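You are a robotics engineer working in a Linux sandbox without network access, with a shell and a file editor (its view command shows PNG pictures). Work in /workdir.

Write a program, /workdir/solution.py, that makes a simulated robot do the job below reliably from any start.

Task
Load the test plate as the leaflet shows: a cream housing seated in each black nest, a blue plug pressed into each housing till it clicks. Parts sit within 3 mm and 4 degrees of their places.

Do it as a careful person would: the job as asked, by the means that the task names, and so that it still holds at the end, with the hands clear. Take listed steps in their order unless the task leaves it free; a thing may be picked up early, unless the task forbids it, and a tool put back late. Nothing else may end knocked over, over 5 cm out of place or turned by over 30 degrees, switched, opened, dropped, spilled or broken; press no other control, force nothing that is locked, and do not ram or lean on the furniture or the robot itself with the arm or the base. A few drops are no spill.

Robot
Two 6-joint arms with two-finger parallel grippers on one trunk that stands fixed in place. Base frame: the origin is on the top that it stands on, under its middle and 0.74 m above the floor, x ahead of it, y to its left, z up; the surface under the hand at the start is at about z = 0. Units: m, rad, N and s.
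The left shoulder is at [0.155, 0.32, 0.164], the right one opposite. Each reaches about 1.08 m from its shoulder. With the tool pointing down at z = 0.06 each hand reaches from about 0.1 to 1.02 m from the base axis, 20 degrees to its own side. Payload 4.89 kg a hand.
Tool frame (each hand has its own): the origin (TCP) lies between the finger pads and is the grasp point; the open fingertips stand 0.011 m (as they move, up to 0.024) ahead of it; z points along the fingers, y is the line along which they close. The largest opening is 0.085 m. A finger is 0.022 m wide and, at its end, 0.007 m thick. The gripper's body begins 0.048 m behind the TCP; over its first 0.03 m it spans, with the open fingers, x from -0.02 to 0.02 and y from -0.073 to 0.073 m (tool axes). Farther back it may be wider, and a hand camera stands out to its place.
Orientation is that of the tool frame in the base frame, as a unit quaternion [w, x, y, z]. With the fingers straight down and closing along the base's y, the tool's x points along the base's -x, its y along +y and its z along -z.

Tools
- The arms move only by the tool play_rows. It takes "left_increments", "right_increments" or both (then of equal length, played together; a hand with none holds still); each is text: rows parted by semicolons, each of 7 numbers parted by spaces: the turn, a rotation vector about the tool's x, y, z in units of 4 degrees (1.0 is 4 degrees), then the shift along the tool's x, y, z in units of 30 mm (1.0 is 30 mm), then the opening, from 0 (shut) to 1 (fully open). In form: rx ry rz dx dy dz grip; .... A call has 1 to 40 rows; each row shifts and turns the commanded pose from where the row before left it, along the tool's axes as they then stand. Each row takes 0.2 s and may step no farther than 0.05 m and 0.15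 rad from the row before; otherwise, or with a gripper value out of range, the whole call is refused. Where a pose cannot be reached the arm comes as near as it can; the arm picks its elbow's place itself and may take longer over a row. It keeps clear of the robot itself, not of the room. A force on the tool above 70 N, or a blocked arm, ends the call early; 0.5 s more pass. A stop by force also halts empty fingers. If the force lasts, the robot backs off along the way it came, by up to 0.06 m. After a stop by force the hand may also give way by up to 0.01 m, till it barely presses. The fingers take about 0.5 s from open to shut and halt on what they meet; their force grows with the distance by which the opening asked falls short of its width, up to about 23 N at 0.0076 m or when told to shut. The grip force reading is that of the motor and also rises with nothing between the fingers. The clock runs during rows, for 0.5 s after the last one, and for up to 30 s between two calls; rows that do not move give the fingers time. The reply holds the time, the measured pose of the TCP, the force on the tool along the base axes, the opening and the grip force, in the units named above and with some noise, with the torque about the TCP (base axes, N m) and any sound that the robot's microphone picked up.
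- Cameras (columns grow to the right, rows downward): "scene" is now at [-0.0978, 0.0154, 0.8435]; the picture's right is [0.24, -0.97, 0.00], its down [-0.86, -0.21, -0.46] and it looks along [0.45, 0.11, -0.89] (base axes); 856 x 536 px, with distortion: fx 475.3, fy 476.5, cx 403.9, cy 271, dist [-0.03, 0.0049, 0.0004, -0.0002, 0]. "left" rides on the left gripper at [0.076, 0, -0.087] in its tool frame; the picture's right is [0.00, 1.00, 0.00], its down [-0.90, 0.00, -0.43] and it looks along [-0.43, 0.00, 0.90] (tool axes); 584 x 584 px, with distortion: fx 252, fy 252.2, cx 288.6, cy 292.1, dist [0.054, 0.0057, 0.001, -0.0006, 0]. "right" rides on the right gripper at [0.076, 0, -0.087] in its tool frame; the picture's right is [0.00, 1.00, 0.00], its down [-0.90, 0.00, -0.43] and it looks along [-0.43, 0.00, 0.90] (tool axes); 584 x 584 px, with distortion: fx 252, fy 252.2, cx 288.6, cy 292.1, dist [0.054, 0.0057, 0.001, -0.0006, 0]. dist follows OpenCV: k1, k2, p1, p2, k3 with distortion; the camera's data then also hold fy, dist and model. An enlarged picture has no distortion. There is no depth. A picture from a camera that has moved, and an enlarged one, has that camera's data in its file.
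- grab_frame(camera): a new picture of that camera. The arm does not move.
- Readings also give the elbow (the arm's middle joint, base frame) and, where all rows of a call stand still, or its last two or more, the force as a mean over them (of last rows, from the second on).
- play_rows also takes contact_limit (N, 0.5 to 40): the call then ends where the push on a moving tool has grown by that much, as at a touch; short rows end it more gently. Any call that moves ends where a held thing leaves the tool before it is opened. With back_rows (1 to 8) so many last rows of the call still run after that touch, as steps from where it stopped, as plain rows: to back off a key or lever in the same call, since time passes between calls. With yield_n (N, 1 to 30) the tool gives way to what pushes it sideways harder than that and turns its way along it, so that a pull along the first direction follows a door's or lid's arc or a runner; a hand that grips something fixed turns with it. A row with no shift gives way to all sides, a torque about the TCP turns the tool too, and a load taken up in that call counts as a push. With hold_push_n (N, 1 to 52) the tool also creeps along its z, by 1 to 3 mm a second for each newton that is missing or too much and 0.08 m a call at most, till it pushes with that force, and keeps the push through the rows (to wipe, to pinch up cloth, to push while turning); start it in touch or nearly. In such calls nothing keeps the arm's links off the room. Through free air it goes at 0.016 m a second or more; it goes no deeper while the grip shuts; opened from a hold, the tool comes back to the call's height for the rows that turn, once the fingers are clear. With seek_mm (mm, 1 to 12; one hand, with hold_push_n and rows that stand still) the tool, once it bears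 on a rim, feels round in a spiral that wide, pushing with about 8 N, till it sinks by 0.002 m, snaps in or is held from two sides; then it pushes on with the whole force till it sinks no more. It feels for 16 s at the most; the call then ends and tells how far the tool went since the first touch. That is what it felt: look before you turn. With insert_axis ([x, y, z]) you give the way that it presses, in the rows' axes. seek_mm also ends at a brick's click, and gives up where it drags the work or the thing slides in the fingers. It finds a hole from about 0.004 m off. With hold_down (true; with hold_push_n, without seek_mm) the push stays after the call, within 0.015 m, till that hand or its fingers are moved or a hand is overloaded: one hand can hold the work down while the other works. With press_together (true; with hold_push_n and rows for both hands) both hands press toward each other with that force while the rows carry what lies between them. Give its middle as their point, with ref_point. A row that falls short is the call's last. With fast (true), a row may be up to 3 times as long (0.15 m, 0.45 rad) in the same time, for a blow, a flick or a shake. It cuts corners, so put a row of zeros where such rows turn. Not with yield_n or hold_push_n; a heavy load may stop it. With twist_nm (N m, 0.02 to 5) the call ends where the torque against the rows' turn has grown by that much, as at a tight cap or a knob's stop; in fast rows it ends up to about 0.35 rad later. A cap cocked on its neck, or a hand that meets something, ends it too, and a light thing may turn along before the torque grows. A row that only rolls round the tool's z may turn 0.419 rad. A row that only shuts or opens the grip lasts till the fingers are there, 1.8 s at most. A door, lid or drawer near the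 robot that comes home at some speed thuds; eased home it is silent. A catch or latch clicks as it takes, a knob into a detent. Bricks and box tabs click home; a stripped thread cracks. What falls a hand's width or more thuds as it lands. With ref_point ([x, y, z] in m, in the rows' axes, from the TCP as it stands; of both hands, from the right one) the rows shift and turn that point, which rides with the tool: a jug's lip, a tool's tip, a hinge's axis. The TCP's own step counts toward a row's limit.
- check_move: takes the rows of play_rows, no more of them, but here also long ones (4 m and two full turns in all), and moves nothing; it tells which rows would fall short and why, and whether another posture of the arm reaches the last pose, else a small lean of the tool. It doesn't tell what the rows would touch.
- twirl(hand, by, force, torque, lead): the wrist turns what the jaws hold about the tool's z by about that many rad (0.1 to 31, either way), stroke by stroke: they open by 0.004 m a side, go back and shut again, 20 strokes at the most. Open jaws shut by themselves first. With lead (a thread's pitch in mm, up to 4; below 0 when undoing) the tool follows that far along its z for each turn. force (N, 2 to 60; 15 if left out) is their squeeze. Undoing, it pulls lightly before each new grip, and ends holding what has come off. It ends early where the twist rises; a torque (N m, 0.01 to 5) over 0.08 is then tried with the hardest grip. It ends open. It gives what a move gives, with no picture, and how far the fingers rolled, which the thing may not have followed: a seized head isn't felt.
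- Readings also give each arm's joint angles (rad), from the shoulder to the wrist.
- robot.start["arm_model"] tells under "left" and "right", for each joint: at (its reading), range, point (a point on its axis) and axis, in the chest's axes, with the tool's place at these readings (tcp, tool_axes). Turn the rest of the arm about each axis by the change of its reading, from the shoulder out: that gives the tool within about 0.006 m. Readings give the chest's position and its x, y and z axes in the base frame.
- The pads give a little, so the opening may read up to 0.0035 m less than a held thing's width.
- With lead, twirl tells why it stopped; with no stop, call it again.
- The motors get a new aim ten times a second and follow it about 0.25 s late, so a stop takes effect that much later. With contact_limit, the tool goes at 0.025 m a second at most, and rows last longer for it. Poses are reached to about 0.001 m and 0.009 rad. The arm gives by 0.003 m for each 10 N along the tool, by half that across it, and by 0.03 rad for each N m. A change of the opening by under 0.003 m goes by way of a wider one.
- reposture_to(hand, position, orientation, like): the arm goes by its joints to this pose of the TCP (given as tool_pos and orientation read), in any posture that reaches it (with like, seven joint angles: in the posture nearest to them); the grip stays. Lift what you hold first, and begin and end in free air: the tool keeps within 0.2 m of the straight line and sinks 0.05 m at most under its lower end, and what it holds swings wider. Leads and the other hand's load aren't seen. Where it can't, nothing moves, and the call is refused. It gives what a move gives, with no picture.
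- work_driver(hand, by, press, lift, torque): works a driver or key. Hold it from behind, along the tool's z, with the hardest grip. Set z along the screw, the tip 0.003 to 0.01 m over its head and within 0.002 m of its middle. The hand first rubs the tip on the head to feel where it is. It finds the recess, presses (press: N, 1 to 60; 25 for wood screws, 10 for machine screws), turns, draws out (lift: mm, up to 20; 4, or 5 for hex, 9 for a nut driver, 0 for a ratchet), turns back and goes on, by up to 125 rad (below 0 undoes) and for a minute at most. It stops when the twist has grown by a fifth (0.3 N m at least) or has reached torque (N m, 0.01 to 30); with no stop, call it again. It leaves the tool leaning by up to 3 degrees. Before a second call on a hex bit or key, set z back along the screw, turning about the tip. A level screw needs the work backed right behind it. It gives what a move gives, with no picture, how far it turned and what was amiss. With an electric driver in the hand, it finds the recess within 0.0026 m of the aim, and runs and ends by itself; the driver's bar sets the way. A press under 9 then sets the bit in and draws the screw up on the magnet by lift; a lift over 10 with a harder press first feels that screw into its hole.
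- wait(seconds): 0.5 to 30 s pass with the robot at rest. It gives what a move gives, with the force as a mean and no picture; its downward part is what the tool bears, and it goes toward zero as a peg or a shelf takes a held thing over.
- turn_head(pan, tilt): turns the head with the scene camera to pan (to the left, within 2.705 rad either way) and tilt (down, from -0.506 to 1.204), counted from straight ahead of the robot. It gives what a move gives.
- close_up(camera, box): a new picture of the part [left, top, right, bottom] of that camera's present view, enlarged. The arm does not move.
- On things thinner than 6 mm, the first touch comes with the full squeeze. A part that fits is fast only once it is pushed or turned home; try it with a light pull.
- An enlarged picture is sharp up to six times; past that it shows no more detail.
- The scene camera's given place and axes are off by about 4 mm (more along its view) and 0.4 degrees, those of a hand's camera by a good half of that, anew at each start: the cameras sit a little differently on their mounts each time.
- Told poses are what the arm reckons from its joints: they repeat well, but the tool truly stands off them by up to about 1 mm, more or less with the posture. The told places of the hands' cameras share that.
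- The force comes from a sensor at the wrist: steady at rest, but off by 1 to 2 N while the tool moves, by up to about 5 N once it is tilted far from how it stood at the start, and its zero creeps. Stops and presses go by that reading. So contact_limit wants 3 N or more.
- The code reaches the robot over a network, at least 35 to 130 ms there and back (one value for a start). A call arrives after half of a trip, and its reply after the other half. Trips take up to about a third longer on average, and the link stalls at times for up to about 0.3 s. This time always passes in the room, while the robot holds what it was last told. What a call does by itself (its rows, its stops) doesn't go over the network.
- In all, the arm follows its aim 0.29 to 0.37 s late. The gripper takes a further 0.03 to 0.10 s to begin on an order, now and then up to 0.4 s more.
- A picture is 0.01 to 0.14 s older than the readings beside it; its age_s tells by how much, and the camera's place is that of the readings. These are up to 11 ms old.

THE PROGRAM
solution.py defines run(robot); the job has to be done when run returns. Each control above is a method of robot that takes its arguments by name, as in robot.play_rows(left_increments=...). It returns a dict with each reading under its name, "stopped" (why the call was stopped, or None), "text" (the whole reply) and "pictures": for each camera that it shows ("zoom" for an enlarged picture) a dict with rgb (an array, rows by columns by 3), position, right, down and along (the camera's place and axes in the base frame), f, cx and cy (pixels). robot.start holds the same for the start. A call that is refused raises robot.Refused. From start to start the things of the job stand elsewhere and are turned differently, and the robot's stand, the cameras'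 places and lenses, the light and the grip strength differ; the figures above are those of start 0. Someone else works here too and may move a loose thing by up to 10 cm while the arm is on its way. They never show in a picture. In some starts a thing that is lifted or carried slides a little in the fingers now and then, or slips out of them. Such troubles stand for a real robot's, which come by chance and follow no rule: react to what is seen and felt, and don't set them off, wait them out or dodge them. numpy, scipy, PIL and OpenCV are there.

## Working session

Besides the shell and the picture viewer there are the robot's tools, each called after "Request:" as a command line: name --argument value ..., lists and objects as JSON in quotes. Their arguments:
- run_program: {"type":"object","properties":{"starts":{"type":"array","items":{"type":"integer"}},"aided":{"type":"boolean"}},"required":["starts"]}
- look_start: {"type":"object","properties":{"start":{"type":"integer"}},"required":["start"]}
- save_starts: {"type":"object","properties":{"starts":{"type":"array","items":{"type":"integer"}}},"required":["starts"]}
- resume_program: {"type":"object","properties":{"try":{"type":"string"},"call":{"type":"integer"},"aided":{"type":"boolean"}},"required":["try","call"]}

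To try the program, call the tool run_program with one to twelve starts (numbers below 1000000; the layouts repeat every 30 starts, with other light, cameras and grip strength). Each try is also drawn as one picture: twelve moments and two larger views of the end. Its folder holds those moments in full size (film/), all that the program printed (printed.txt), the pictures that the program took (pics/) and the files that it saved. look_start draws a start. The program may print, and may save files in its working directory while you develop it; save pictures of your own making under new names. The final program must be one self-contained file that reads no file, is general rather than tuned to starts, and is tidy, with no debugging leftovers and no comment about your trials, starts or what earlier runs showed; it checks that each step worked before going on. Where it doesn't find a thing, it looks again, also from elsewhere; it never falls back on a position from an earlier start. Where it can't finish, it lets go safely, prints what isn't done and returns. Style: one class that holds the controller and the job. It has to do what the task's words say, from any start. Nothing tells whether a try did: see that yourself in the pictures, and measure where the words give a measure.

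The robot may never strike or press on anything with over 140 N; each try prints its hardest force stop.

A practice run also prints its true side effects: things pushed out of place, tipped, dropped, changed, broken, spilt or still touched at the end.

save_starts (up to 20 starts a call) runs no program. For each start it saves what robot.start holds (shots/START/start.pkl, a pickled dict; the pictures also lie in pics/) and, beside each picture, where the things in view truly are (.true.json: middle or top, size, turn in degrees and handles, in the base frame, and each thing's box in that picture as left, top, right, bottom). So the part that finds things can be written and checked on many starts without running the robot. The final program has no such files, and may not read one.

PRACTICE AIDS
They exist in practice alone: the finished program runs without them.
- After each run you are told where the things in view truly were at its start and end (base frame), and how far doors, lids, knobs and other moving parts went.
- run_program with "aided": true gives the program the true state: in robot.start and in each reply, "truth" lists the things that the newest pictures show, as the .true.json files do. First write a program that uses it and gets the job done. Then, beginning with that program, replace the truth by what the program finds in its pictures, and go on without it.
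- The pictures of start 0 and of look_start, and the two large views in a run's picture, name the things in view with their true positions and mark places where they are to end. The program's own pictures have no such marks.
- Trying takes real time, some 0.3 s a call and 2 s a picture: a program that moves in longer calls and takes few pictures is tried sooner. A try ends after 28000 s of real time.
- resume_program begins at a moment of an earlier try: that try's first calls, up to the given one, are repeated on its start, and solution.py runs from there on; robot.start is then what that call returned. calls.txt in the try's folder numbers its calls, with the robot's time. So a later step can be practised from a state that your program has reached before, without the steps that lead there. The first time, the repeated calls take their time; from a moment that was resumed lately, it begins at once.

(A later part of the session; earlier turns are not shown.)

```bash
cd /workdir/dev; cat p1_pose.py p2_shape.py p3_arm.py
```

```text
"""Loads the test plate: a housing into each nest, then a plug into each housing."""
import itertools
from contextlib import suppress
from types import SimpleNamespace as Record

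import cv2
import numpy as np
from scipy import ndimage
from scipy.optimize import linear_sum_assignment
from scipy.sparse import csr_matrix
from scipy.sparse.csgraph import dijkstra
from scipy.spatial import ConvexHull
from scipy.spatial.distance import cdist
from scipy.spatial.transform import Rotation

MM = 0.001
DEGREE = np.pi / 180
AHEAD, LEFT, UP = np.eye(3)


# ---------------------------------------------------------------- poses

def length(v):
    return np.linalg.norm(v, axis=-1)


def unit(v):
    return np.asarray(v, float) / np.maximum(length(v), 1e-12)[..., None]


def count_near(spot, others, distance):
    return sum(length((spot - other)[:2]) < distance for other in others)


def wrap(angle):
    return (angle + np.pi) % (2 * np.pi) - np.pi


def pose(rotation, position):
    T = np.tile(np.eye(4), np.shape(position)[:-1] + (1, 1))
    T[..., :3, :3], T[..., :3, 3] = rotation, position
    return T


def shift(x=0.0, y=0.0, z=0.0):
    return pose(np.eye(3), (x, y, z))


def turn(x=0.0, y=0.0, z=0.0):
    return pose(cv2.Rodrigues(np.array([x, y, z], float))[0], (0, 0, 0))


def inverse(T):
    return np.linalg.inv(T)


def place(T, points):
    return np.asarray(points, float) @ T[:3, :3].T + T[:3, 3]


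def rotation_of(T):
    return Rotation.from_matrix(T[..., :3, :3]).as_rotvec()


def angle_between(a, b):
    return np.arccos(np.clip((a * b).sum(-1), -1, 1))


def turn_about(point, rotation):
    return shift(*point) @ turn(*rotation) @ shift(*-point)


def apart(A, B):
    """Distance and angle between two poses."""
    return length((A - B)[..., :3, 3]), length(rotation_of(inverse(A) @ B))


def spun_like(T, other):
    """The pose with T's place and z axis that is turned least from the other pose."""
    about = np.cross(other[:3, 2], T[:3, 2])
    return pose((turn(*unit(about) * angle_between(other[:3, 2], T[:3, 2])) @ other)[:3, :3], T[:3, 3])


def straight(A, B, step):
    """Poses on the straight way from A (left out) to B."""
    distance, angle = apart(A, B)
    count = int(max(distance / step, angle / (3 * step))) + 1
    about = rotation_of(inverse(A) @ B)
    return [pose((A @ turn(*about * s))[:3, :3], A[:3, 3] + s * (B - A)[:3, 3])
            for s in np.arange(1, count + 1) / count]


# ---------------------------------------------------------------- shapes (drawn in mm)

def block(x, y, z):
    return list(itertools.product(x, y, z))


def rounded(x, y, radius, heights):
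    """Upright prism on a rectangle with round corners."""
    corners = [(x[1] - radius, y[1] - radius), (x[0] + radius, y[1] - radius),
               (x[0] + radius, y[0] + radius), (x[1] - radius, y[0] + radius)]
    return [(cx + radius * np.cos(a), cy + radius * np.sin(a), z)
            for k, (cx, cy) in enumerate(corners)
            for a in (k + np.arange(4) / 3) * np.pi / 2 for z in heights]


def turned(axis, centre, *sections):
    """Round body along an axis; each section is (place on the axis, radius)."""
    return [np.insert(np.add(centre, radius * np.array([np.cos(a), np.sin(a)])), axis, along)
            for along, radius in sections for a in np.arange(24) * np.pi / 12]


def shape(solids, soft=(), circles=(), spacing=2.5):
    """Model made of convex solids, with points along every edge that a picture may show.

    Edges of soft solids show in outline only. Circles are marks on a face:
    (axis, side that faces out, centre, place on the axis, radius).
    An edge row holds point, direction, both face normals and whether it is sharp.
    """
    rows, planes, corners = [], [], []
    for number, points in enumerate([*solids, *soft]):
        points = np.array(points, float)
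        hull = ConvexHull(points)
        corners.append(points[hull.vertices] * MM)
        planes.append(np.unique(hull.equations.round(5), axis=0) * (1, 1, 1, MM))
        for face, neighbours in enumerate(hull.neighbors):
            for opposite, other in enumerate(neighbours):
                first, second = hull.equations[[face, other], :3]
                if other < face or first @ second > 0.9995:
                    continue
                a, b = points[np.delete(hull.simplices[face], opposite)]
                count = max(1, round(length(b - a) / spacing))
                sharp = number < len(solids) and first @ second < 0.75
                rows += [[*(a + (b - a) * (k + 0.5) / count) * MM, *unit(b - a), *first, *second, sharp]
                         for k in range(count)]
    for axis, side, centre, along, radius in circles:
        normal = np.eye(3)[axis] * side
        for a in np.linspace(0, 2 * np.pi, max(10, int(9 * radius / spacing)), endpoint=False):
            spoke = np.insert([np.cos(a), np.sin(a)], axis, 0)
            point = np.insert(np.array(centre, float), axis, along) + radius * spoke
            rows.append([*point * MM, *np.cross(normal, spoke), *normal, *normal, True])
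    points = np.vstack(corners)
    return Record(edges=np.array(rows), planes=planes, corners=corners, points=points,
                  middle=(points.min(0) + points.max(0)) / 2, size=np.ptp(points, axis=0),
                  boxes=np.array([(part.min(0), part.max(0)) for part in corners]))


# Housing: origin under the middle of its foot, x toward the connector, the tube at -x.
HOUSING = shape(
    solids=[
        [(x, y, z) for x, z in ((45.2, 0), (9.8, 0), (0, 4), (-11, 14), (45.2, 14)) for y in (-23.5, 23.5)],
        block((-22, 45.5), (-22.6, 22.6), (33, 66.3)),
        block((-22, 11.7), (-23.8, 23.8), (62.7, 66.5)),
        block((47, 72.5), (-12.9, 12.9), (90.8, 92.3)),
        *(block((71.2, 73.5), (side * y, side * (y + 2.3)), z)
          for side in (1, -1) for y, z in ((15.7, (11, 68.5)), (11.9, (67, 92.6)))),
        block((-57.5, -22), (-22.8, 22.8), (65, 66.8)),
        turned(0, (0, 70.3), (-73.5, 19.2), (-68.7, 19.2)),
        turned(2, (-4.9, 0), (66, 14.5), (80.6, 14.5)),
    ],
    soft=[
        block((47, 72.5), (-17, 17), (11, 67.3)),
        block((47, 72), (-12.8, 12.8), (60, 92)),
        rounded((-70.5, 46), (-25.3, 25.3), 7, (19.8, 32.8)) + rounded((-70.5, 46), (-23.5, 23.5), 5, (14.3,)),
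        rounded((-22, 46), (-26, 26), 4, (32, 45.3)),
        turned(0, (0, 70.3), (-68.7, 18), (-32.4, 17.5), (-17.5, 11)),
        rounded((11.3, 45.2), (-15, 15), 4, (66, 83)) + rounded((12.8, 45.2), (-13, 13), 3, (85.5,)),
        turned(1, (45.3, 97.1), (7.5, 7.3), (11.2, 7.3)) + block((38, 52.6), (7.5, 11.2), (85,)),
    ],
    circles=[(2, 1, (-4.9, 0), 80.6, 11.5), (0, -1, (0, 70.3), -73.5, 15.2),
             (2, 1, (69, -9.7), 94.5, 1.6), (2, 1, (69, 9.7), 94.5, 1.6)])

# Plug: origin under the middle of its spigot.
PLUG = shape(
    solids=[],
    soft=[turned(2, (0, 0), (7.5, 14.35), (8.8, 14.35), (10, 13.8)),
          turned(2, (0, 0), (0, 9.6), (2, 10.9), (7.5, 10.9)),
          turned(2, (0, 0), (10, 8.8), (25, 8.8), (26, 7.9))],
    circles=[(2, 1, (0, 0), 26, 7.9), (2, 1, (0, 0), 10, 13.8)], spacing=1.5)

# Plate: origin on the bench under the middle nest's screws, x toward the uprights.
NEST_Y = (110, 0, -110)
PLATE = shape(
    solids=[rounded((-126.5, 0), (-174, 174), 46, (0, 12)) + block((72,), (-174, 174), (0, 12))]
    + [np.add(solid, (0, y, 0)) for y in NEST_Y for solid in (
        rounded((-68.5, 54.5), (-33.6, 33.6), 3, (12, 30)),
        block((32.5, 54.5), (11, 33.6), (30, 43.3)),
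        block((32.5, 54.5), (-33.6, -11), (30, 43.3)),
        block((54.8, 62), (-33.6, 33.6), (12, 133.3)))],
    circles=[mark for y in NEST_Y for mark in (
        (2, 1, (0, y - 12), 30.3, 3.1), (2, 1, (0, y + 12), 30.3, 3.1), (0, -1, (y, 101.5), 54.5, 17.3))],
    spacing=4)
NEST_TOPS = shape([block((-68.5, 54.5), (y - 33.6, y + 33.6), (28, 30)) for y in NEST_Y], spacing=50)
PLATE_TOPS = sorted({0, *PLATE.boxes[:, 1, 2]})[:-1]


def plate_top(point):
    """The height of the plate or nest at a point in the plate's frame; zero beside it."""
    return max([box[1, 2] for box, planes in zip(PLATE.boxes, PLATE.planes)
                if (planes @ (*point[:2], box[:, 2].mean(), 1) < 0).all()], default=0)


# The pads of the open fingers, in the tool frame.
PADS = shape([[(x, side * y, z)
               for x, inner, tip in ((11.2, 44, 9.3), (7.7, 43.8, 12.5), (-7.3, 42.8, 12.5), (-10.8, 42.6, 9.3))
               for y in (inner, 49.2) for z in (tip, -25)] for side in (1, -1)], spacing=1.5)

# Leaflet: origin under the middle of its lower edge, from which it leans back along x.
BOARD = shape([[(x + thick, y, z) for x, z in ((0, 0), (150, 264)) for y in (-210, 210) for thick in (0, 2)]],
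              spacing=10)
BOARD_FOOT = shape([block((0, 100), (-210, 210), (0, 1))], spacing=50)


# ---------------------------------------------------------------- arms

SIDE = {"left": -1, "right": 1}
OTHER = {"left": "right", "right": "left"}
JOINT_LOW = np.array([-2.9, -1.6, 0.25, -1.1, 0.4, -3.02])
JOINT_HIGH = np.array([2.9, 1.9, 2.83, 4.7, 2.74, 3.02])
UPPER_ARM, FOREARM, OFFSET, WRIST, HAND = 0.425, 0.392, 0.134, 0.1, 0.242
# Limbs: base, shoulder, upper arm, elbow, forearm and the three parts of the wrist.
LIMB_RADII = np.array([0.06, 0.06, 0.05, 0.055, 0.04, 0.04, 0.04, 0.04])
LIMB_HULLS = np.array([0.075, 0.061, 0.081, 0.07, 0.06, 0.056, 0.056, 0.056])
# Where the balls of each limb's hull sit along it; the forearm's hull juts out past the wrist.
LIMB_BALLS = np.array([(limb, s) for limb, count in enumerate((0, 4, 10, 3, 10, 4, 4, 3))
                       for s in np.linspace(0, 1.06 if limb == 4 else 1, count)])
WIDEST = 0.085
DOWN = turn(y=np.pi)
CAMERA = shift(0.076, 0, -0.087) @ turn(y=-25.5 * DEGREE) @ turn(z=np.pi / 2)


def shoulder_of(hand):
    return np.array([0.06, -0.42 * SIDE[hand], 0.164])


def forward(hand, joints):
    """Tool poses and the ends of the limbs for a table of joint angles."""
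    side, shoulder = SIDE[hand], shoulder_of(hand)
    q = np.atleast_2d(joints).T[..., None]
    out = AHEAD * np.cos(q[0]) + LEFT * np.sin(side * q[0])
    aside = side * np.cross(UP, out)
    upper, fore, raised = (out * np.sin(a) + UP * np.cos(a) for a in (q[1], q[1] + q[2], q[1] + q[2] - q[3]))
    link = side * np.cross(aside, raised)
    elbow = shoulder + UPPER_ARM * upper
    cuff = elbow + FOREARM * fore + 0.007 * aside
    knee = cuff + (OFFSET - 0.007) * aside
    wrist = knee + WRIST * link
    z = aside * np.cos(q[4]) - raised * np.sin(q[4])
    x = -link * np.cos(q[5]) - np.cross(z, link) * np.sin(side * q[5])
    limbs = np.stack(np.broadcast_arrays(
        shoulder - 0.164 * UP, shoulder + 0.02 * UP,
        shoulder + 0.038 * aside, shoulder + 0.15 * aside,
        shoulder + 0.138 * aside - 0.009 * upper, shoulder + 0.138 * aside + 0.4 * upper,
        elbow + 0.027 * aside, elbow + 0.147 * aside,
        elbow + 0.007 * aside, cuff,
        cuff - 0.02 * aside, cuff + 0.12 * aside,
        knee - 0.01 * link, knee + 0.11 * link,
        wrist - 0.02 * z, wrist + 0.06 * z), 1)
    return pose(np.stack([x, np.cross(z, x), z], -1), wrist + HAND * z), limbs.reshape(-1, 8, 2, 3)


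def solve(hand, tools):
    """Joint angles (elbow up) for a table of tool poses; NaN where a pose is too far or too near."""
    side = SIDE[hand]
    x, _, z, tcp = np.reshape(tools, (-1, 4, 4))[:, :3].transpose(2, 0, 1)
    wrist = tcp - HAND * z - shoulder_of(hand)
    with np.errstate(invalid="ignore", divide="ignore"):
        swing = side * np.arctan2(wrist[:, 1], wrist[:, 0]) - np.arcsin(OFFSET / length(wrist[:, :2]))
        out = AHEAD * np.cos(swing)[:, None] + LEFT * np.sin(side * swing)[:, None]
        aside = side * np.cross(UP, out)
        link = side * unit(np.cross(z, aside))
        knee = wrist - WRIST * link
        reach, height = (knee * out).sum(1), knee[:, 2]
        bend = np.arccos((reach ** 2 + height ** 2 - UPPER_ARM ** 2 - FOREARM ** 2) / (2 * UPPER_ARM * FOREARM))
    lift = np.arctan2(reach, height) - np.arctan2(FOREARM * np.sin(bend), UPPER_ARM + FOREARM * np.cos(bend))
    pitch = np.arctan2(-link[:, 2], (link * out).sum(1))
    roll = side * np.arctan2(-(x * np.cross(z, link)).sum(1), -(x * link).sum(1))
    return np.stack([wrap(swing), lift, bend, wrap(lift + bend - pitch - 1.8) + 1.8,
                     angle_between(aside, z), roll], 1)


def hanging(hand, swing, reach, height, roll=0.0):
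    """Joint angles with the tool straight down, so far out from the shoulder and so high."""
    side = SIDE[hand]
    tool = (shift(*shoulder_of(hand)[:2]) @ turn(z=side * swing)
            @ shift(reach, side * OFFSET, height) @ turn(z=roll) @ DOWN)
    return solve(hand, tool)[0]


def fingertip(opening):
    """How far the fingertips stand ahead of the TCP; they swing forward as they close."""
    return np.sqrt(0.0575 ** 2 - (opening / 2 - 0.0057) ** 2) - 0.033


def gripper_balls(opening):
    """Balls (x, y, z, radius) that fill the gripper and its camera, in the tool frame."""
    half, tip = opening / MM / 2, fingertip(opening) / MM
    knuckle, crank = np.array([half + 24, tip - 48]), np.array([54 + 0.28 * half, -76 + 0.2 * half])
    finger = [(x, half + 3.6, tip - 3.6, 3.8) for x in (-7.5, 0, 7.5)]
    finger += [(x, half + 5.8, tip - back, 6) for x in (-5.5, 5.5) for back in (11, 20, 29)]
    finger += [(x, half + 14, tip - 38, 8) for x in (-6, 6)]
    finger += [(x, *knuckle + s * (crank - knuckle), 8.5) for x in (-6, 6) for s in np.linspace(0, 1, 4)]
    finger += [(x, half * s + 8, (tip - 37) * s - 60 * (1 - s), 7.5) for x in (-12, 12) for s in (0.5, 0.85)]
    body = [(0, y, -68, 21) for y in (-26, 0, 26)] + [(0, 0, z, 40) for z in (-108, -135, -165)]
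    body += [(81, 0, -98, 22), (58, 0, -115, 18)] + [(-44, y, z, 19) for y in (-8, 8) for z in (-94, -110)]
    return np.vstack([finger, np.multiply(finger, (1, -1, 1, 1)), body]) * MM


def rod(a, b, radius):
    """Obstacle: a round bar from a to b."""
    way = unit(np.subtract(b, a))
    across = unit(np.cross(way, (0.36, 0.48, 0.8)))
    return Record(pose=pose(np.c_[way, across, np.cross(way, across)], a), radius=radius,
                  boxes=np.array([[(0, 0, 0), (length(np.subtract(b, a)), 0, 0)]]))


def solid(boxes, where=np.eye(4), margin=0.0):
    """Obstacle: boxes (low corner, high corner) in a frame."""
    return Record(pose=where, radius=margin, boxes=np.array(boxes, float))


TRUNK = [rod((0, 0, 0), (0, 0, 0.09), 0.052), rod((-0.035, 0, 0.17), (-0.11, 0, 0.86), 0.04),
         rod((-0.11, 0, 0.8), (-0.11, 0, 0.9), 0.09), solid([[(-0.09, -0.032, 0.1), (0.068, 0.032, 0.18)]])]
ROOMY = 0.03


def room_gaps(centres, radii, obstacles):
    """Gap between each ball and the nearest obstacle, up to ROOMY."""
    flat, sizes = centres.reshape(-1, 3), np.broadcast_to(radii, centres.shape[:-1]).ravel()
    gaps = np.full(len(flat), ROOMY)
    for obstacle in obstacles:
        local = (flat - obstacle.pose[:3, 3]) @ obstacle.pose[:3, :3]
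        low, high = obstacle.boxes[:, 0], obstacle.boxes[:, 1]
        outside = np.maximum(low.min(0) - local, local - high.max(0))
        near = np.flatnonzero((outside < (sizes + obstacle.radius + ROOMY)[:, None]).all(1))
        outside = np.maximum(low - local[near, None], local[near, None] - high)
        distance = length(np.maximum(outside, 0)) + np.minimum(outside.max(2), 0)
        gaps[near] = np.minimum(gaps[near], distance.min(1) - sizes[near] - obstacle.radius)
    return gaps.reshape(centres.shape[:-1])


def limb_gaps(centres, radii, limbs, which):
    """Least gap between the balls and some limbs of the same arm, for each posture."""
    start, way = limbs[:, which, 0], limbs[:, which, 1] - limbs[:, which, 0]
    offset = centres[:, :, None] - start[:, None]
    along = np.clip(np.einsum("nbkc,nkc->nbk", offset, way) / (way * way).sum(-1)[:, None], 0, 1)
    distance = length(offset - along[..., None] * way[:, None])
    return (distance - LIMB_RADII[which] - radii[:, None]).min((1, 2))


def clearance(hand, joints, balls, obstacles):
    """Least gap to the room and to the arm itself for each posture; -1 where it can't be taken.

    The balls ride with the tool; each posture may have a table of its own.
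    """
    joints = np.atleast_2d(joints)
    balls = np.broadcast_to(balls, (len(joints), *balls.shape[-2:]))
    gaps = np.full(len(joints), -1.0)
    valid = np.flatnonzero(((joints > JOINT_LOW) & (joints < JOINT_HIGH)).all(1))
    limb, share = LIMB_BALLS[:, 0].astype(int), LIMB_BALLS[:, 1:]
    for first in range(0, len(valid), 200):
        rows = valid[first:first + 200]
        tools, limbs = forward(hand, joints[rows])
        held = balls[rows, :, :3] @ tools[:, :3, :3].transpose(0, 2, 1) + tools[:, None, :3, 3]
        radii = balls[rows[0], :, 3]
        arm = limbs[:, limb, 0] * (1 - share) + limbs[:, limb, 1] * share
        gaps[rows] = np.min([
            room_gaps(held, radii, obstacles).min(1),
            2 * room_gaps(arm, LIMB_HULLS[limb], obstacles).min(1),
            limb_gaps(held, radii, limbs, [0, 1, 2, 4]) - 0.025,
            limb_gaps(arm[:, limb > 4], LIMB_RADII[limb[limb > 4]], limbs, [0, 1, 2]) - 0.036,
            length(limbs[:, 7, 0, :2] - shoulder_of(hand)[:2]) - OFFSET - 0.01], 0)
    return gaps


def free_swings(hand, swing, obstacles):
    """How far the arm's first joint can turn each way before the low end of the upper arm meets something."""
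    ends = []
    for limit in (JOINT_LOW[0], JOINT_HIGH[0]):
        swings = np.linspace(swing, limit, 300)
        gaps = room_gaps(forward(hand, np.c_[swings, np.zeros((300, 5))])[1][:, 2, 0], LIMB_HULLS[2], obstacles)
        blocked = np.flatnonzero(gaps < min(gaps[0] - 0.2 * MM, 4 * MM))
        ends.append(swings[max(blocked[0] - 1, 0)] if len(blocked) else limit)
    return ends


def arm_rods(hand, joints, spare=0.0):
    """An arm as obstacles for the other one."""
    (tool,), (limbs,) = forward(hand, joints)
    radii = LIMB_RADII + np.where(np.arange(8) < 2, 0.02, 0.035) + spare
    return [rod(*ends, radius) for ends, radius in zip(limbs, radii)] + [
        rod(*place(tool, [(0, 0, -0.03), (0, 0, -0.13)]), 0.12 + spare)]


def sweep(start, end, step):
    """Joint angles on the straight way from start (left out) to end."""
    return np.linspace(start, end, int(np.abs(end - start).max() / step) + 2)[1:]


def cheapest_way(nodes, costs, needs, gaps_of):
    """The numbers of the postures on the cheapest free way from the first to the last, or None.

    A leg is tested only when the cheapest way uses it; needs is the gap wanted at each posture.
    """
    free = set()
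    for _ in range(80):
        total, before = dijkstra(csr_matrix(costs), directed=False, indices=len(nodes) - 1, return_predecessors=True)
        if np.isinf(total[0]):
            break
        way = [0]
        while way[-1] != len(nodes) - 1:
            way.append(before[way[-1]])
        for a, b in set(zip(way, way[1:])) - free:
            postures = sweep(nodes[a], nodes[b], 0.025)
            if (gaps_of(postures) < np.linspace(needs[a], needs[b], len(postures) + 1)[1:]).any():
                costs[a, b] = costs[b, a] = 0
            else:
                free.add((a, b))
        if free.issuperset(zip(way, way[1:])):
            return way
    return None


def route(hand, start, goal, gaps_of, height_cost, random):
    """A free way between two postures as a table of postures, or None; way points are drawn round the direct way."""
    if gaps_of(goal)[0] < -0.01:
        return None
    tools = forward(hand, [start, goal])[0]
    exits = [T for tool in tools for z in (0.015, 0.03, 0.05, 0.08, 0.11, 0.15, 0.2)
             for T in (shift(z=z) @ tool, tool @ shift(z=-z))]
    for count, scatter, wanted in ((0, 0, 0.015), (500, 0.06, 0.015), (1200, 0.08, 0.007), (1800, 0.16, 0.005)):
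        share = random.uniform(-0.1, 1.1, (count, 1)) + random.normal(0, 0.2, (count, 6)) * (0, 0, 0, 0, 0, 1)
        drawn = start + np.clip(share, 0, 1) * (goal - start)
        drawn[:, 5] += random.normal(0, 3 * scatter, count)
        drawn = forward(hand, drawn)[0]
        drawn[:, :2, 3] += random.normal(0, scatter, (count, 2))
        drawn[:, 2, 3] = tools[:, 2, 3].min() + random.random(count) ** 2 * (np.ptp(tools[:, 2, 3]) + 0.25)
        nodes = np.vstack([start, solve(hand, [*exits, *drawn] if count else []), goal])
        gaps = gaps_of(nodes)
        least = np.r_[np.repeat(gaps[[0, -1]], len(exits) // 2), [wanted] * count] if count else []
        keep = np.r_[True, gaps[1:-1] >= np.minimum(least, wanted), True]
        nodes, needs = nodes[keep], np.minimum(gaps[keep] - 2 * MM, wanted)
        spots = forward(hand, nodes)[0][:, :3, 3]
        spans = cdist(spots, spots) + 0.1 * cdist(nodes, nodes)
        costs = (spans + 0.02) * np.exp(height_cost * (spots[:, None, 2] + spots[:, 2]) / 2)
        near = spans <= np.sort(spans, axis=1)[:, :16].max(1, keepdims=True)
        way = cheapest_way(nodes, costs * (near | near.T), needs, gaps_of)
        if way:
            return nodes[way][cheapest_way(nodes[way], costs[np.ix_(way, way)], needs[way], gaps_of) or slice(None)]
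    return None
```

```bash
cd /workdir/dev; cat p4_see.py p5_fit.py
```

```text
# ---------------------------------------------------------------- pictures

MAT = np.array([-0.2, -0.1, 4.9])


def hues(rgb):
    """Red and blue against green, and brightness, each as a logarithm."""
    tones = np.log(cv2.GaussianBlur(rgb.astype(np.float32), (0, 0), 0.7) + 8)
    return np.dstack([tones[..., 0] - tones[..., 1], tones[..., 2] - tones[..., 1], tones[..., 1]])


def mat_colour(rgb):
    """The green mat's hue and brightness in a picture; None if it shows too little mat."""
    pixels = hues(rgb).reshape(-1, 3)
    mat = ((pixels > (-0.35, -0.25, 4.3)) & (pixels < (-0.09, 0.04, 5.45))).all(1)
    return np.median(pixels[mat], axis=0) if mat.mean() > 0.04 else None


def ramp(values, zero, one):
    return np.clip((values - zero) / (one - zero), 0, 1).astype(np.float32)


def make_view(picture, mat):
    """A picture with its camera and its colour maps; clear is 1 where nothing is in the way.

    Where the picture is burnt out it tells no colour. The tones bring out edges in shade and in glare.
    """
    rgb = picture["rgb"]
    burnt, smooth = rgb.min(2) > 240, cv2.GaussianBlur(rgb.astype(np.float32), (0, 0), 0.8)
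    red, blue, light = np.moveaxis(hues(rgb) - np.float32([*(mat[:2] - MAT[:2]), 0]), 2, 0)
    lit, grey = ramp(light, 3.2, 3.8), ramp(np.hypot(red, blue), 0.16, 0.09)
    yellow = -blue / np.interp(light, (4.2, 5.2, 5.42, 5.52), (0.27, 0.2, 0.15, 0.08))
    cream = ramp(yellow, 0.3, 0.7) * ramp(blue, -0.52, -0.4) * ramp(np.abs(red - 0.04), 0.17, 0.1) * lit
    colours = {"cream": np.where(burnt, np.float32(0.6), cream),
               "blue": ramp(blue, 0.18, 0.36) * ramp(red, -0.05, -0.18),
               "mat": ramp(red, -0.07, -0.14) * ramp(blue, 0.12, 0.03) * lit,
               "black": ramp(light - mat[2], 0.15, -0.15) * grey,
               "white": ramp(light - mat[2], -0.1, 0.2) * grey}
    clear = np.zeros(light.shape, np.float32)
    clear[3:-3, 3:-3] = 1
    axes = Rotation.from_matrix(np.c_[picture["right"], picture["down"], picture["along"]]).as_matrix()
    return Record(eye=np.array(picture["position"]), axes=axes, dist=picture.get("dist"),
                  focal=np.array([picture["f"], picture.get("fy", picture["f"])]),
                  centre=np.array([picture["cx"], picture["cy"]]), colours=colours, clear=clear, things=[],
                  burnt=burnt, tones=np.log(smooth + 30) - np.log(275 - smooth) / 4)


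def project(view, points):
    """Pixels of points (base frame) and their depths."""
    local = (points - view.eye) @ view.axes
    depth = np.maximum(local[..., 2:], 1e-3)
    flat = np.clip(local[..., :2] / depth, -3, 3)
    if view.dist is not None:
        k1, k2, p1, p2, _ = view.dist
        x, y = flat[..., :1], flat[..., 1:]
        r2 = np.minimum(x * x + y * y, 4)
        flat = flat * (1 + k1 * r2 + k2 * r2 * r2) + np.concatenate(
            [2 * p1 * x * y + p2 * (r2 + 2 * x * x), p1 * (r2 + 2 * y * y) + 2 * p2 * x * y], -1)
    return flat * view.focal + view.centre, depth[..., 0]


def sample(image, pixels):
    """Picture values at a table of pixels; zero outside the picture."""
    return cv2.remap(image, np.clip(pixels, -9, 9999).astype(np.float32), None, cv2.INTER_LINEAR)


def fill(image, pixels, value):
    cv2.fillConvexPoly(image, cv2.convexHull(np.int32(pixels * 8)), value, cv2.LINE_8, 3)


def masked(view, solids):
    """The view without what some convex solids (tables of points) cover."""
    view = Record(**{**vars(view), "clear": view.clear.copy()})
    for points in solids:
        pixels, depth = project(view, points)
        if (depth > 0.01).sum() > 2:
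            fill(view.clear, pixels[depth > 0.01], 0)
    return view


def among(view, things):
    """The view with the things known to be in it: pairs of a convex solid and the colours that it shows."""
    return Record(**{**vars(view), "things": things})


def uncovered(view, point, colour="none"):
    """The view without the things that stand before a point, and without those that show a colour."""
    distance = length(point - view.eye) - 0.015
    return masked(view, [points for points, colours in view.things
                         if colour in colours or length(points.mean(0) - view.eye) < distance])


def solids_of(model, T):
    return [place(T, points) for points in model.corners]


def robot_solids(hand, tool, opening):
    """The arm and its gripper as convex solids that hide things in a picture."""
    ball = unit([p for p in block(*[(-1, 0, 1)] * 3) if any(p)])
    half, tip = opening / MM / 2, fingertip(opening) / MM
    pad = block((-11.5, 11.5), (half - 0.3, half + 8), (tip - 1, tip - 38))
    pad += block((-8, 8), (half, half + 8), (tip + 1.5,))
    link = block((-20, 20), (half, half + 33), (tip - 43, tip - 54))
    parts = [pad + block((-8, 8), (half + 15,), (tip - 12, tip - 38)),
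             link + block((-14, 14), (half + 3, half + 16), (tip - 32,)),
             link + block((-22, 22), (4, 76), (-62, -90))]
    parts = [np.multiply(part, (1, side, 1)) for part in parts for side in (1, -1)]
    parts.append(block((-21, 21), (-40, 40), (-55, -80)) + turned(2, (0, 0), (-72, 39), (-95, 40)))
    limbs = forward(hand, solve(hand, tool))[1][0]
    return [place(tool, np.multiply(part, MM)) for part in parts] + [
        (np.linspace(a, b, 4)[:, None] + 1.25 * radius * ball).reshape(-1, 3)
        for (a, b), radius in zip(limbs, LIMB_RADII)]


# ---------------------------------------------------------------- finding things

def best_of(pairs):
    """The pair (thing, score) with the highest score."""
    return max(pairs, key=lambda pair: pair[1])


def better(known, other):
    """Of two pairs (thing, score), the known one unless the other scores clearly higher."""
    return other if other[1] > 1.15 * known[1] else known


def level_grid(low, high, cell, height):
    """Points of a level grid: rows along y, columns along x."""
    x, y = np.meshgrid(np.arange(low[0], high[0], cell), np.arange(low[1], high[1], cell))
    return np.dstack([x, y, np.full(x.shape, height)])


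def colour_on(grid, view, colour):
    """The colour that a view shows at grid points (0 where hidden), and where it shows them."""
    pixels, depth = project(view, grid)
    clear = sample(view.clear, pixels) * (depth > 0.02)
    return sample(view.colours[colour], pixels) * clear, clear


def search(model, starts, views, colour, reach):
    """Slides the model's outline from each start pose over the views, level and up to reach.

    Gives for each start the best pose and its match (1 if perfect).
    """
    middles = np.array([place(T, model.middle) for T in starts])
    centre, size = middles.mean(0), length(model.size)
    cell, rim = min(size / 60, 5 * MM), 11
    half = int(0.7 * size / cell) + rim // 2
    span = cell * (half + np.ceil(np.divide(reach, cell)) * np.ones(2))
    grid = level_grid(centre[:2] - span, centre[:2] + span + cell / 2, cell, centre[2])
    scores, seen = np.zeros((len(starts), *(np.array(grid.shape[:2]) - 2 * half)), np.float32), 0.0
    for view in views:
        shown, clear = colour_on(grid, view, colour)
        if clear.mean() < 0.1:
            continue
        seen += 1
        for score, T in zip(scores, starts):
            inside = np.zeros((2 * half + 1,) * 2, np.float32)
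            for points in solids_of(model, T):
                cast = view.eye + (points - view.eye) * (view.eye[2] - centre[2]) / (view.eye[2] - points[:, 2:])
                fill(inside, (cast - centre)[:, :2] / cell + half, 1)
            ring = cv2.dilate(inside, np.ones((rim, rim))) - inside
            template = inside / max(inside.sum(), 1) - ring / max(ring.sum(), 1)
            score += cv2.matchTemplate(shown - clear / 2, template, cv2.TM_CCORR)
    found = []
    for score, T in zip(scores, starts):
        row, column = np.unravel_index(score.argmax(), score.shape)
        found.append((shift(*grid[row + half, column + half] - centre) @ T, score.max() / max(seen, 1)))
    return found


def hidden(model, points, eye):
    """Which points lie behind the model, as seen from the eye (all in the model's frame)."""
    result = np.zeros(len(points), bool)
    for planes in model.planes:
        near = points @ planes[:, :3].T + planes[:, 3] + 0.25 * MM
        far = eye @ planes[:, :3].T + planes[:, 3] + 0.25 * MM
        with np.errstate(divide="ignore", invalid="ignore"):
            crossing = near / (near - far)
        enter = np.where(near > far, crossing, 0).max(1, initial=0)
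        leave = np.where(near < far, crossing, 1).min(1, initial=1)
        result |= enter < leave
    return result


def visible_edges(model, T, view, outline_only):
    """Edge points that the view shows, each with the way across its edge (base frame)."""
    points, along, first, second, sharp = np.split(model.edges, (3, 6, 9, 12), axis=1)
    eye = place(inverse(T), view.eye)
    facing = [(normal * (eye - points)).sum(1) > 0 for normal in (first, second)]
    keep = np.flatnonzero((facing[0] != facing[1]) | (facing[0] & (sharp[:, 0] > outline_only)))
    across = np.cross(along[keep], unit(eye - points[keep]))
    pixels, _ = project(view, place(T, points[keep]))
    usable = (sample(view.clear, pixels[None])[0] > 0.99) & (length(across) > 0.25)
    points, normals, across = points[keep[usable]], (first + second)[keep[usable]], unit(across[usable])
    across *= np.where((across * normals).sum(1) < 0, -1, 1)[:, None]
    seen = ~hidden(model, points, eye)
    if outline_only:
        seen[seen] = ~hidden(model, (points + 1.5 * MM * across)[seen], eye)
    return place(T, points[seen]), across[seen] @ T[:3, :3].T


def find_edges(model, T, view, reach, colour):
    """Searches across each visible edge of the model for the edge in the picture.

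    With a colour, only the outline counts, where that colour ends. Gives the points, the ways
    across, how far off the picture's edges lie, how clear they are (0 to 1) and the pixel size.
    """
    points, across = visible_edges(model, T, view, colour is not None)
    if len(points) < 6:
        return points[:0], across[:0], *np.zeros((3, 0))
    pixel = project(view, points)[1] / view.focal[0]
    step = max(0.7 * np.median(pixel), reach / 16)
    count = int(reach / step) + 4
    offsets = np.arange(-count, count + 1) * step
    pixels, _ = project(view, points[:, None] + offsets[:, None] * across[:, None])
    if colour:
        slope = ndimage.gaussian_filter1d(sample(view.colours[colour], pixels), 1.2, axis=1, order=1)
        strength = np.maximum(-slope, 0) / 0.12
    else:
        strength = length(ndimage.gaussian_filter1d(sample(view.tones, pixels), 1.0, axis=1, order=1)) / 0.035
    before, here, after = strength[:, :-2], strength[:, 1:-1], strength[:, 2:]
    clarity = here ** 2 / (1 + here ** 2) * ((here > before) & (here >= after))
    best = np.argmax(clarity * np.exp(-(offsets[1:-1] / max(reach, 2 * step)) ** 2), axis=1)
    before, here, after, clarity = (a[np.arange(len(best)), best] for a in (before, here, after, clarity))
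    between = 0.5 * (before - after) / np.minimum(before - 2 * here + after, -1e-6)
    return points, across, offsets[1:-1][best] + step * np.clip(between, -1, 1), clarity, pixel


def fit(model, start, views, spread, reaches, colour=None, frame=np.eye(4)):
    """Moves the model from its start pose onto the edges in the views, once for each reach (mm).

    spread is the doubt about the start (three turns, three shifts, on the frame's axes). With a
    colour, the long reaches go by its outline. Gives the pose and the share of edges that agree.
    """
    T, agreement, axes = start, 0.0, frame[:3, :3]
    for reach in np.multiply(reaches, MM):
        points, across, offsets, clarity, pixel = map(np.concatenate, zip(
            *(find_edges(model, T, view, reach, colour if reach > 4 * MM else None) for view in views)))
        if len(points) < 12:
            return T, 0.0
        middle = place(T, model.middle)
        effect = np.hstack([np.cross(points - middle, across) @ axes, across @ axes])
        moved = np.r_[rotation_of(T @ inverse(start)) @ axes, (middle - place(start, model.middle)) @ axes]
        stiffness = (max(reach, 2 * MM, 2 * np.median(pixel)) / np.asarray(spread)) ** 2
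        change = np.zeros(6)
        for share in (1, 0.5, 0.33, 0.25, 0.25):
            error = (offsets - effect @ change) / np.maximum(reach * share, pixel / 2)
            weight = clarity / (1 + error ** 2) ** 2
            change = np.linalg.solve(effect.T * weight @ effect + np.diag(stiffness),
                                     effect.T * weight @ offsets - stiffness * moved)
        T = shift(*axes @ change[3:]) @ turn_about(middle, axes @ change[:3]) @ T
        error = (offsets - effect @ change) / np.maximum(max(reach / 2, 0.6 * MM), 0.7 * pixel)
        agreement = np.mean(np.minimum(2 * clarity, 1) * np.exp(-error ** 2))
    return T, agreement


WIDE = (12, 8, 5, 4, 3, 2, 2, 1.5, 1.2)
FINE = (4, 3, 2, 2, 1.5, 1.2, 1.2)


def find_mount(view, tool):
    """Where a hand's camera truly sits in the tool frame, by the open fingers, and how clearly they show."""
    def pads_from(start):
        return fit(PADS, start, [view], (0.001,) * 3 + (0.004,) * 3, (4, 3, 2, 1.5, 1, 0.7))

    T, _ = best_of(pads_from(tool @ shift(*np.multiply(start, MM)))
                   for start in block((-4, 0, 4), (-4, 0, 4), range(-12, 13, 4)))
    T, agreement = best_of(pads_from(T @ shift(z=along * MM)) for along in (-3, -1.5, 0, 1.5, 3))
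    return Record(eye=(view.eye - T[:3, 3]) @ tool[:3, :3], agreement=agreement)


def shown_share(model, T, view):
    """How much of the model lies in the clear part of the view."""
    pixels, depth = project(view, place(T, model.points))
    return np.mean(sample(view.clear, pixels[None])[0] * (depth > 0.02))


def best_views(model, T, views, count, colour="none"):
    """The views that show the model largest and most completely."""
    middle = place(T, model.middle)
    worth = [shown_share(model, T, uncovered(view, middle, colour)) ** 3
             * np.sqrt(view.focal[0]) / length(view.eye - middle) for view in views]
    return [views[k] for k in np.argsort(worth)[::-1][:count]]


def lying(model, headings, *turns):
    """The model on the bench with its middle over the origin: in each turn, at so many headings."""
    rests = [shift(*-place(T, model.middle)[:2], -place(T, model.points)[:, 2].min()) @ T for T in turns]
    return [turn(z=k * 2 * np.pi / headings) @ T for T in rests for k in range(headings)]


LOOSE = (0.15, 0.15, 0.2, 0.02, 0.02, 0.008)


def colour_shares(kind, T, view):
    """How much shows the kind's colour inside the outline of a part at T, and in a rim round it."""
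    inside = np.zeros_like(view.clear)
    for points in solids_of(kind.model, T):
        fill(inside, project(view, points)[0], 1)
    rim = min(int(0.09 * length(kind.model.size) * view.focal[0] / length(view.eye - T[:3, 3])), 60)
    shares = []
    for area in (inside, cv2.dilate(inside, np.ones((2 * rim + 1,) * 2)) - inside):
        area = area * view.clear
        telling = area * ~view.burnt if kind.colour == "cream" else area
        doubt = 0.1 * (area - telling).sum() + 1
        shares.append(((telling * view.colours[kind.colour]).sum() + doubt / 2) / (telling.sum() + doubt))
    return shares


def refit(kind, start, views):
    """The pose of a part that lies about at start, and its worth: how well its edges and colour fit (0 to 1)."""
    model, middle = kind.model, place(start, kind.model.middle)
    plain = [uncovered(view, middle, kind.colour) for view in views]
    edged = [uncovered(view, middle) for view in views]
    outlined, _ = fit(model, start, plain, LOOSE, (16, 12, 8, 6, 5), kind.colour)
    T, agreement = best_of(fit(model, T, edged, LOOSE, (6, *FINE)) for T in (outlined, start))
    twins = [points.mean(0) for points, colours in views[0].things if kind.colour in colours]
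    if any(length(twin - place(T, model.middle)) < 0.45 * model.size.min() for twin in twins):
        return T, 0.0
    shown = np.array([shown_share(model, T, view) for view in plain])
    inside, round_it = np.transpose([colour_shares(kind, T, view) for view in plain])
    return T, agreement * np.mean(shown * (inside - round_it)) / np.sqrt(max(shown.mean(), 0.4))


def polish(model, T, view, spread, frame):
    """Tries the fit from poses that look much like T, tipped about the frame's y, while one agrees better."""
    best = fit(model, T, [view], spread, FINE, None, frame)
    for _ in range(3):
        T, agreement = best
        middle, axis = place(T, model.middle), frame[:3, 1]
        ray = unit(middle - view.eye)
        starts = [shift(*MM * (along * ray + aside * np.cross(ray, axis))) @ turn_about(middle, tip * axis) @ T
                  for along, aside, tip in block((-5, 0, 5), (0,), (-0.1, 0, 0.1)) + block((0,), (-4, 4), (0,))]
        best = best_of([best, *(fit(model, start, [view], spread, FINE, None, frame) for start in starts)])
        if best[1] < agreement + 0.02:
            break
    return best


GRIPPED = (0.02, 0.2, 0.02, 0.01, 0.002, 0.01)


def fit_in_hand(kind, start, view, tool):
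    """The pose of a held part that may have slid and tipped between the pads, and how well it agrees."""
    model, middle, step = kind.model, place(start, kind.model.middle), kind.model.size[2] / 26
    starts = [shift(*tool[:3, :3] @ (x * step, 0, z * step)) @ turn_about(middle, tip * tool[:3, 1]) @ start
              for x, z, tip in block((-3, -1, 1, 3), (-1, 1, 3, 5, 7), (-0.16, 0, 0.16))]
    starts += [start, fit(model, start, [view], GRIPPED, WIDE, kind.colour, tool)[0]]
    fits = [fit(model, T, [view], GRIPPED, (6, 4, 3, 2, 1.5), None, tool) for T in starts]
    T, _ = best_of((T, agreement * np.sqrt(shown_share(model, T, view))) for T, agreement in fits)
    return polish(model, T, view, GRIPPED, tool)


def identify(kind, rests, spot, levels, views, reach, top=None):
    """The pose in which a part lies about a spot, in one of the rests on one of the levels, and its worth.

    Poses are favoured in which the part's top points the way expected, if one is given.
    """
    def liking(pair):
        return pair[1] * (1 if top is None or pair[0][:3, 2] @ top > 0.9 else 0.85)

    views = best_views(kind.model, shift(*spot - kind.core * UP), views, 3, kind.colour)
    sight, found = spot - views[0].eye, []
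    for level in levels:
        middle = spot + sight * (level + kind.core - spot[2]) / sight[2]
        plain = [uncovered(view, middle, kind.colour) for view in views]
        found += search(kind.model, shift(*middle[:2], level) @ rests, plain, kind.colour, reach)
    found.sort(key=liking, reverse=True)
    tried, results = [], [(found[0][0], 0.0)]
    for start, match in found:
        if match < max(0.13, 0.6 * found[0][1]) or len(tried) > 7 * len(levels) + len(rests) / 60:
            break
        if all(apart(start, other)[1] > 0.45 or abs(start - other)[2, 3] > 0.01 for other in tried):
            tried.append(start)
            results.append(refit(kind, start, views[:2]))
    return max(results, key=liking)


CELL = 4 * MM
BENCH = level_grid((-0.24, -0.5), (0.84, 1.12), CELL, 0.0)


def likely_spots(kind, views, allowed, level):
    """Allowed places on a level where the views agree on a patch of the kind's colour, each with its score."""
    grid = BENCH + UP * (level + kind.core)
    shown, clear = np.sum([colour_on(grid, view, kind.colour) for view in views], 0)
    share = shown / (clear + 0.3)
    width = kind.model.size.min() / CELL
    score = ndimage.gaussian_filter(share, 0.25 * width) - ndimage.gaussian_filter(share, 2 * width)
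    peaks = (score == ndimage.maximum_filter(score, int(1.5 * width))) & (score > 0.15) & allowed
    return list(zip(grid[peaks], score[peaks]))


LEVEL = (1e-4, 1e-4, 0.05, 0.01, 0.01, 1e-5)


def find_plate(views):
    """The plate's pose and how well it fits, by its three black nests."""
    starts = [shift(0.35, 0.3) @ turn(z=yaw) for yaw in np.arange(-40, 41, 4) * DEGREE]
    start, match = best_of(search(NEST_TOPS, starts, views, "black", (0.3, 0.6)))
    views = best_views(PLATE, start, views, 2)
    starts = [start @ shift(x * MM) @ turn(z=yaw * DEGREE) for x in (-8, 0, 8) for yaw in (-4, 0, 4)]
    T, agreement = best_of(fit(PLATE, T, views, LEVEL, (10, 8, 6, 4, 3, 3, 2)) for T in starts)
    return T, agreement * (match > 0.15)


def find_leaflet(views, plate):
    """The pose of the leaflet behind the plate and how well it fits."""
    starts = [shift(*plate[:2, 3] + (0.17, 0)) @ turn(z=yaw) for yaw in np.arange(-24, 25, 3) * DEGREE]
    start, _ = best_of(search(BOARD_FOOT, starts, views, "white", (0.11, 0.25)))
    views = best_views(BOARD, start, views, 4)
    return best_of(fit(BOARD, start @ shift(y=aside), views, (0.002, 0.002, 0.1, 0.02, 0.03, 0.001),
                       (30, 20, 12, 8, 5, 4), "white") for aside in np.arange(-3, 4) * 0.03)
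```

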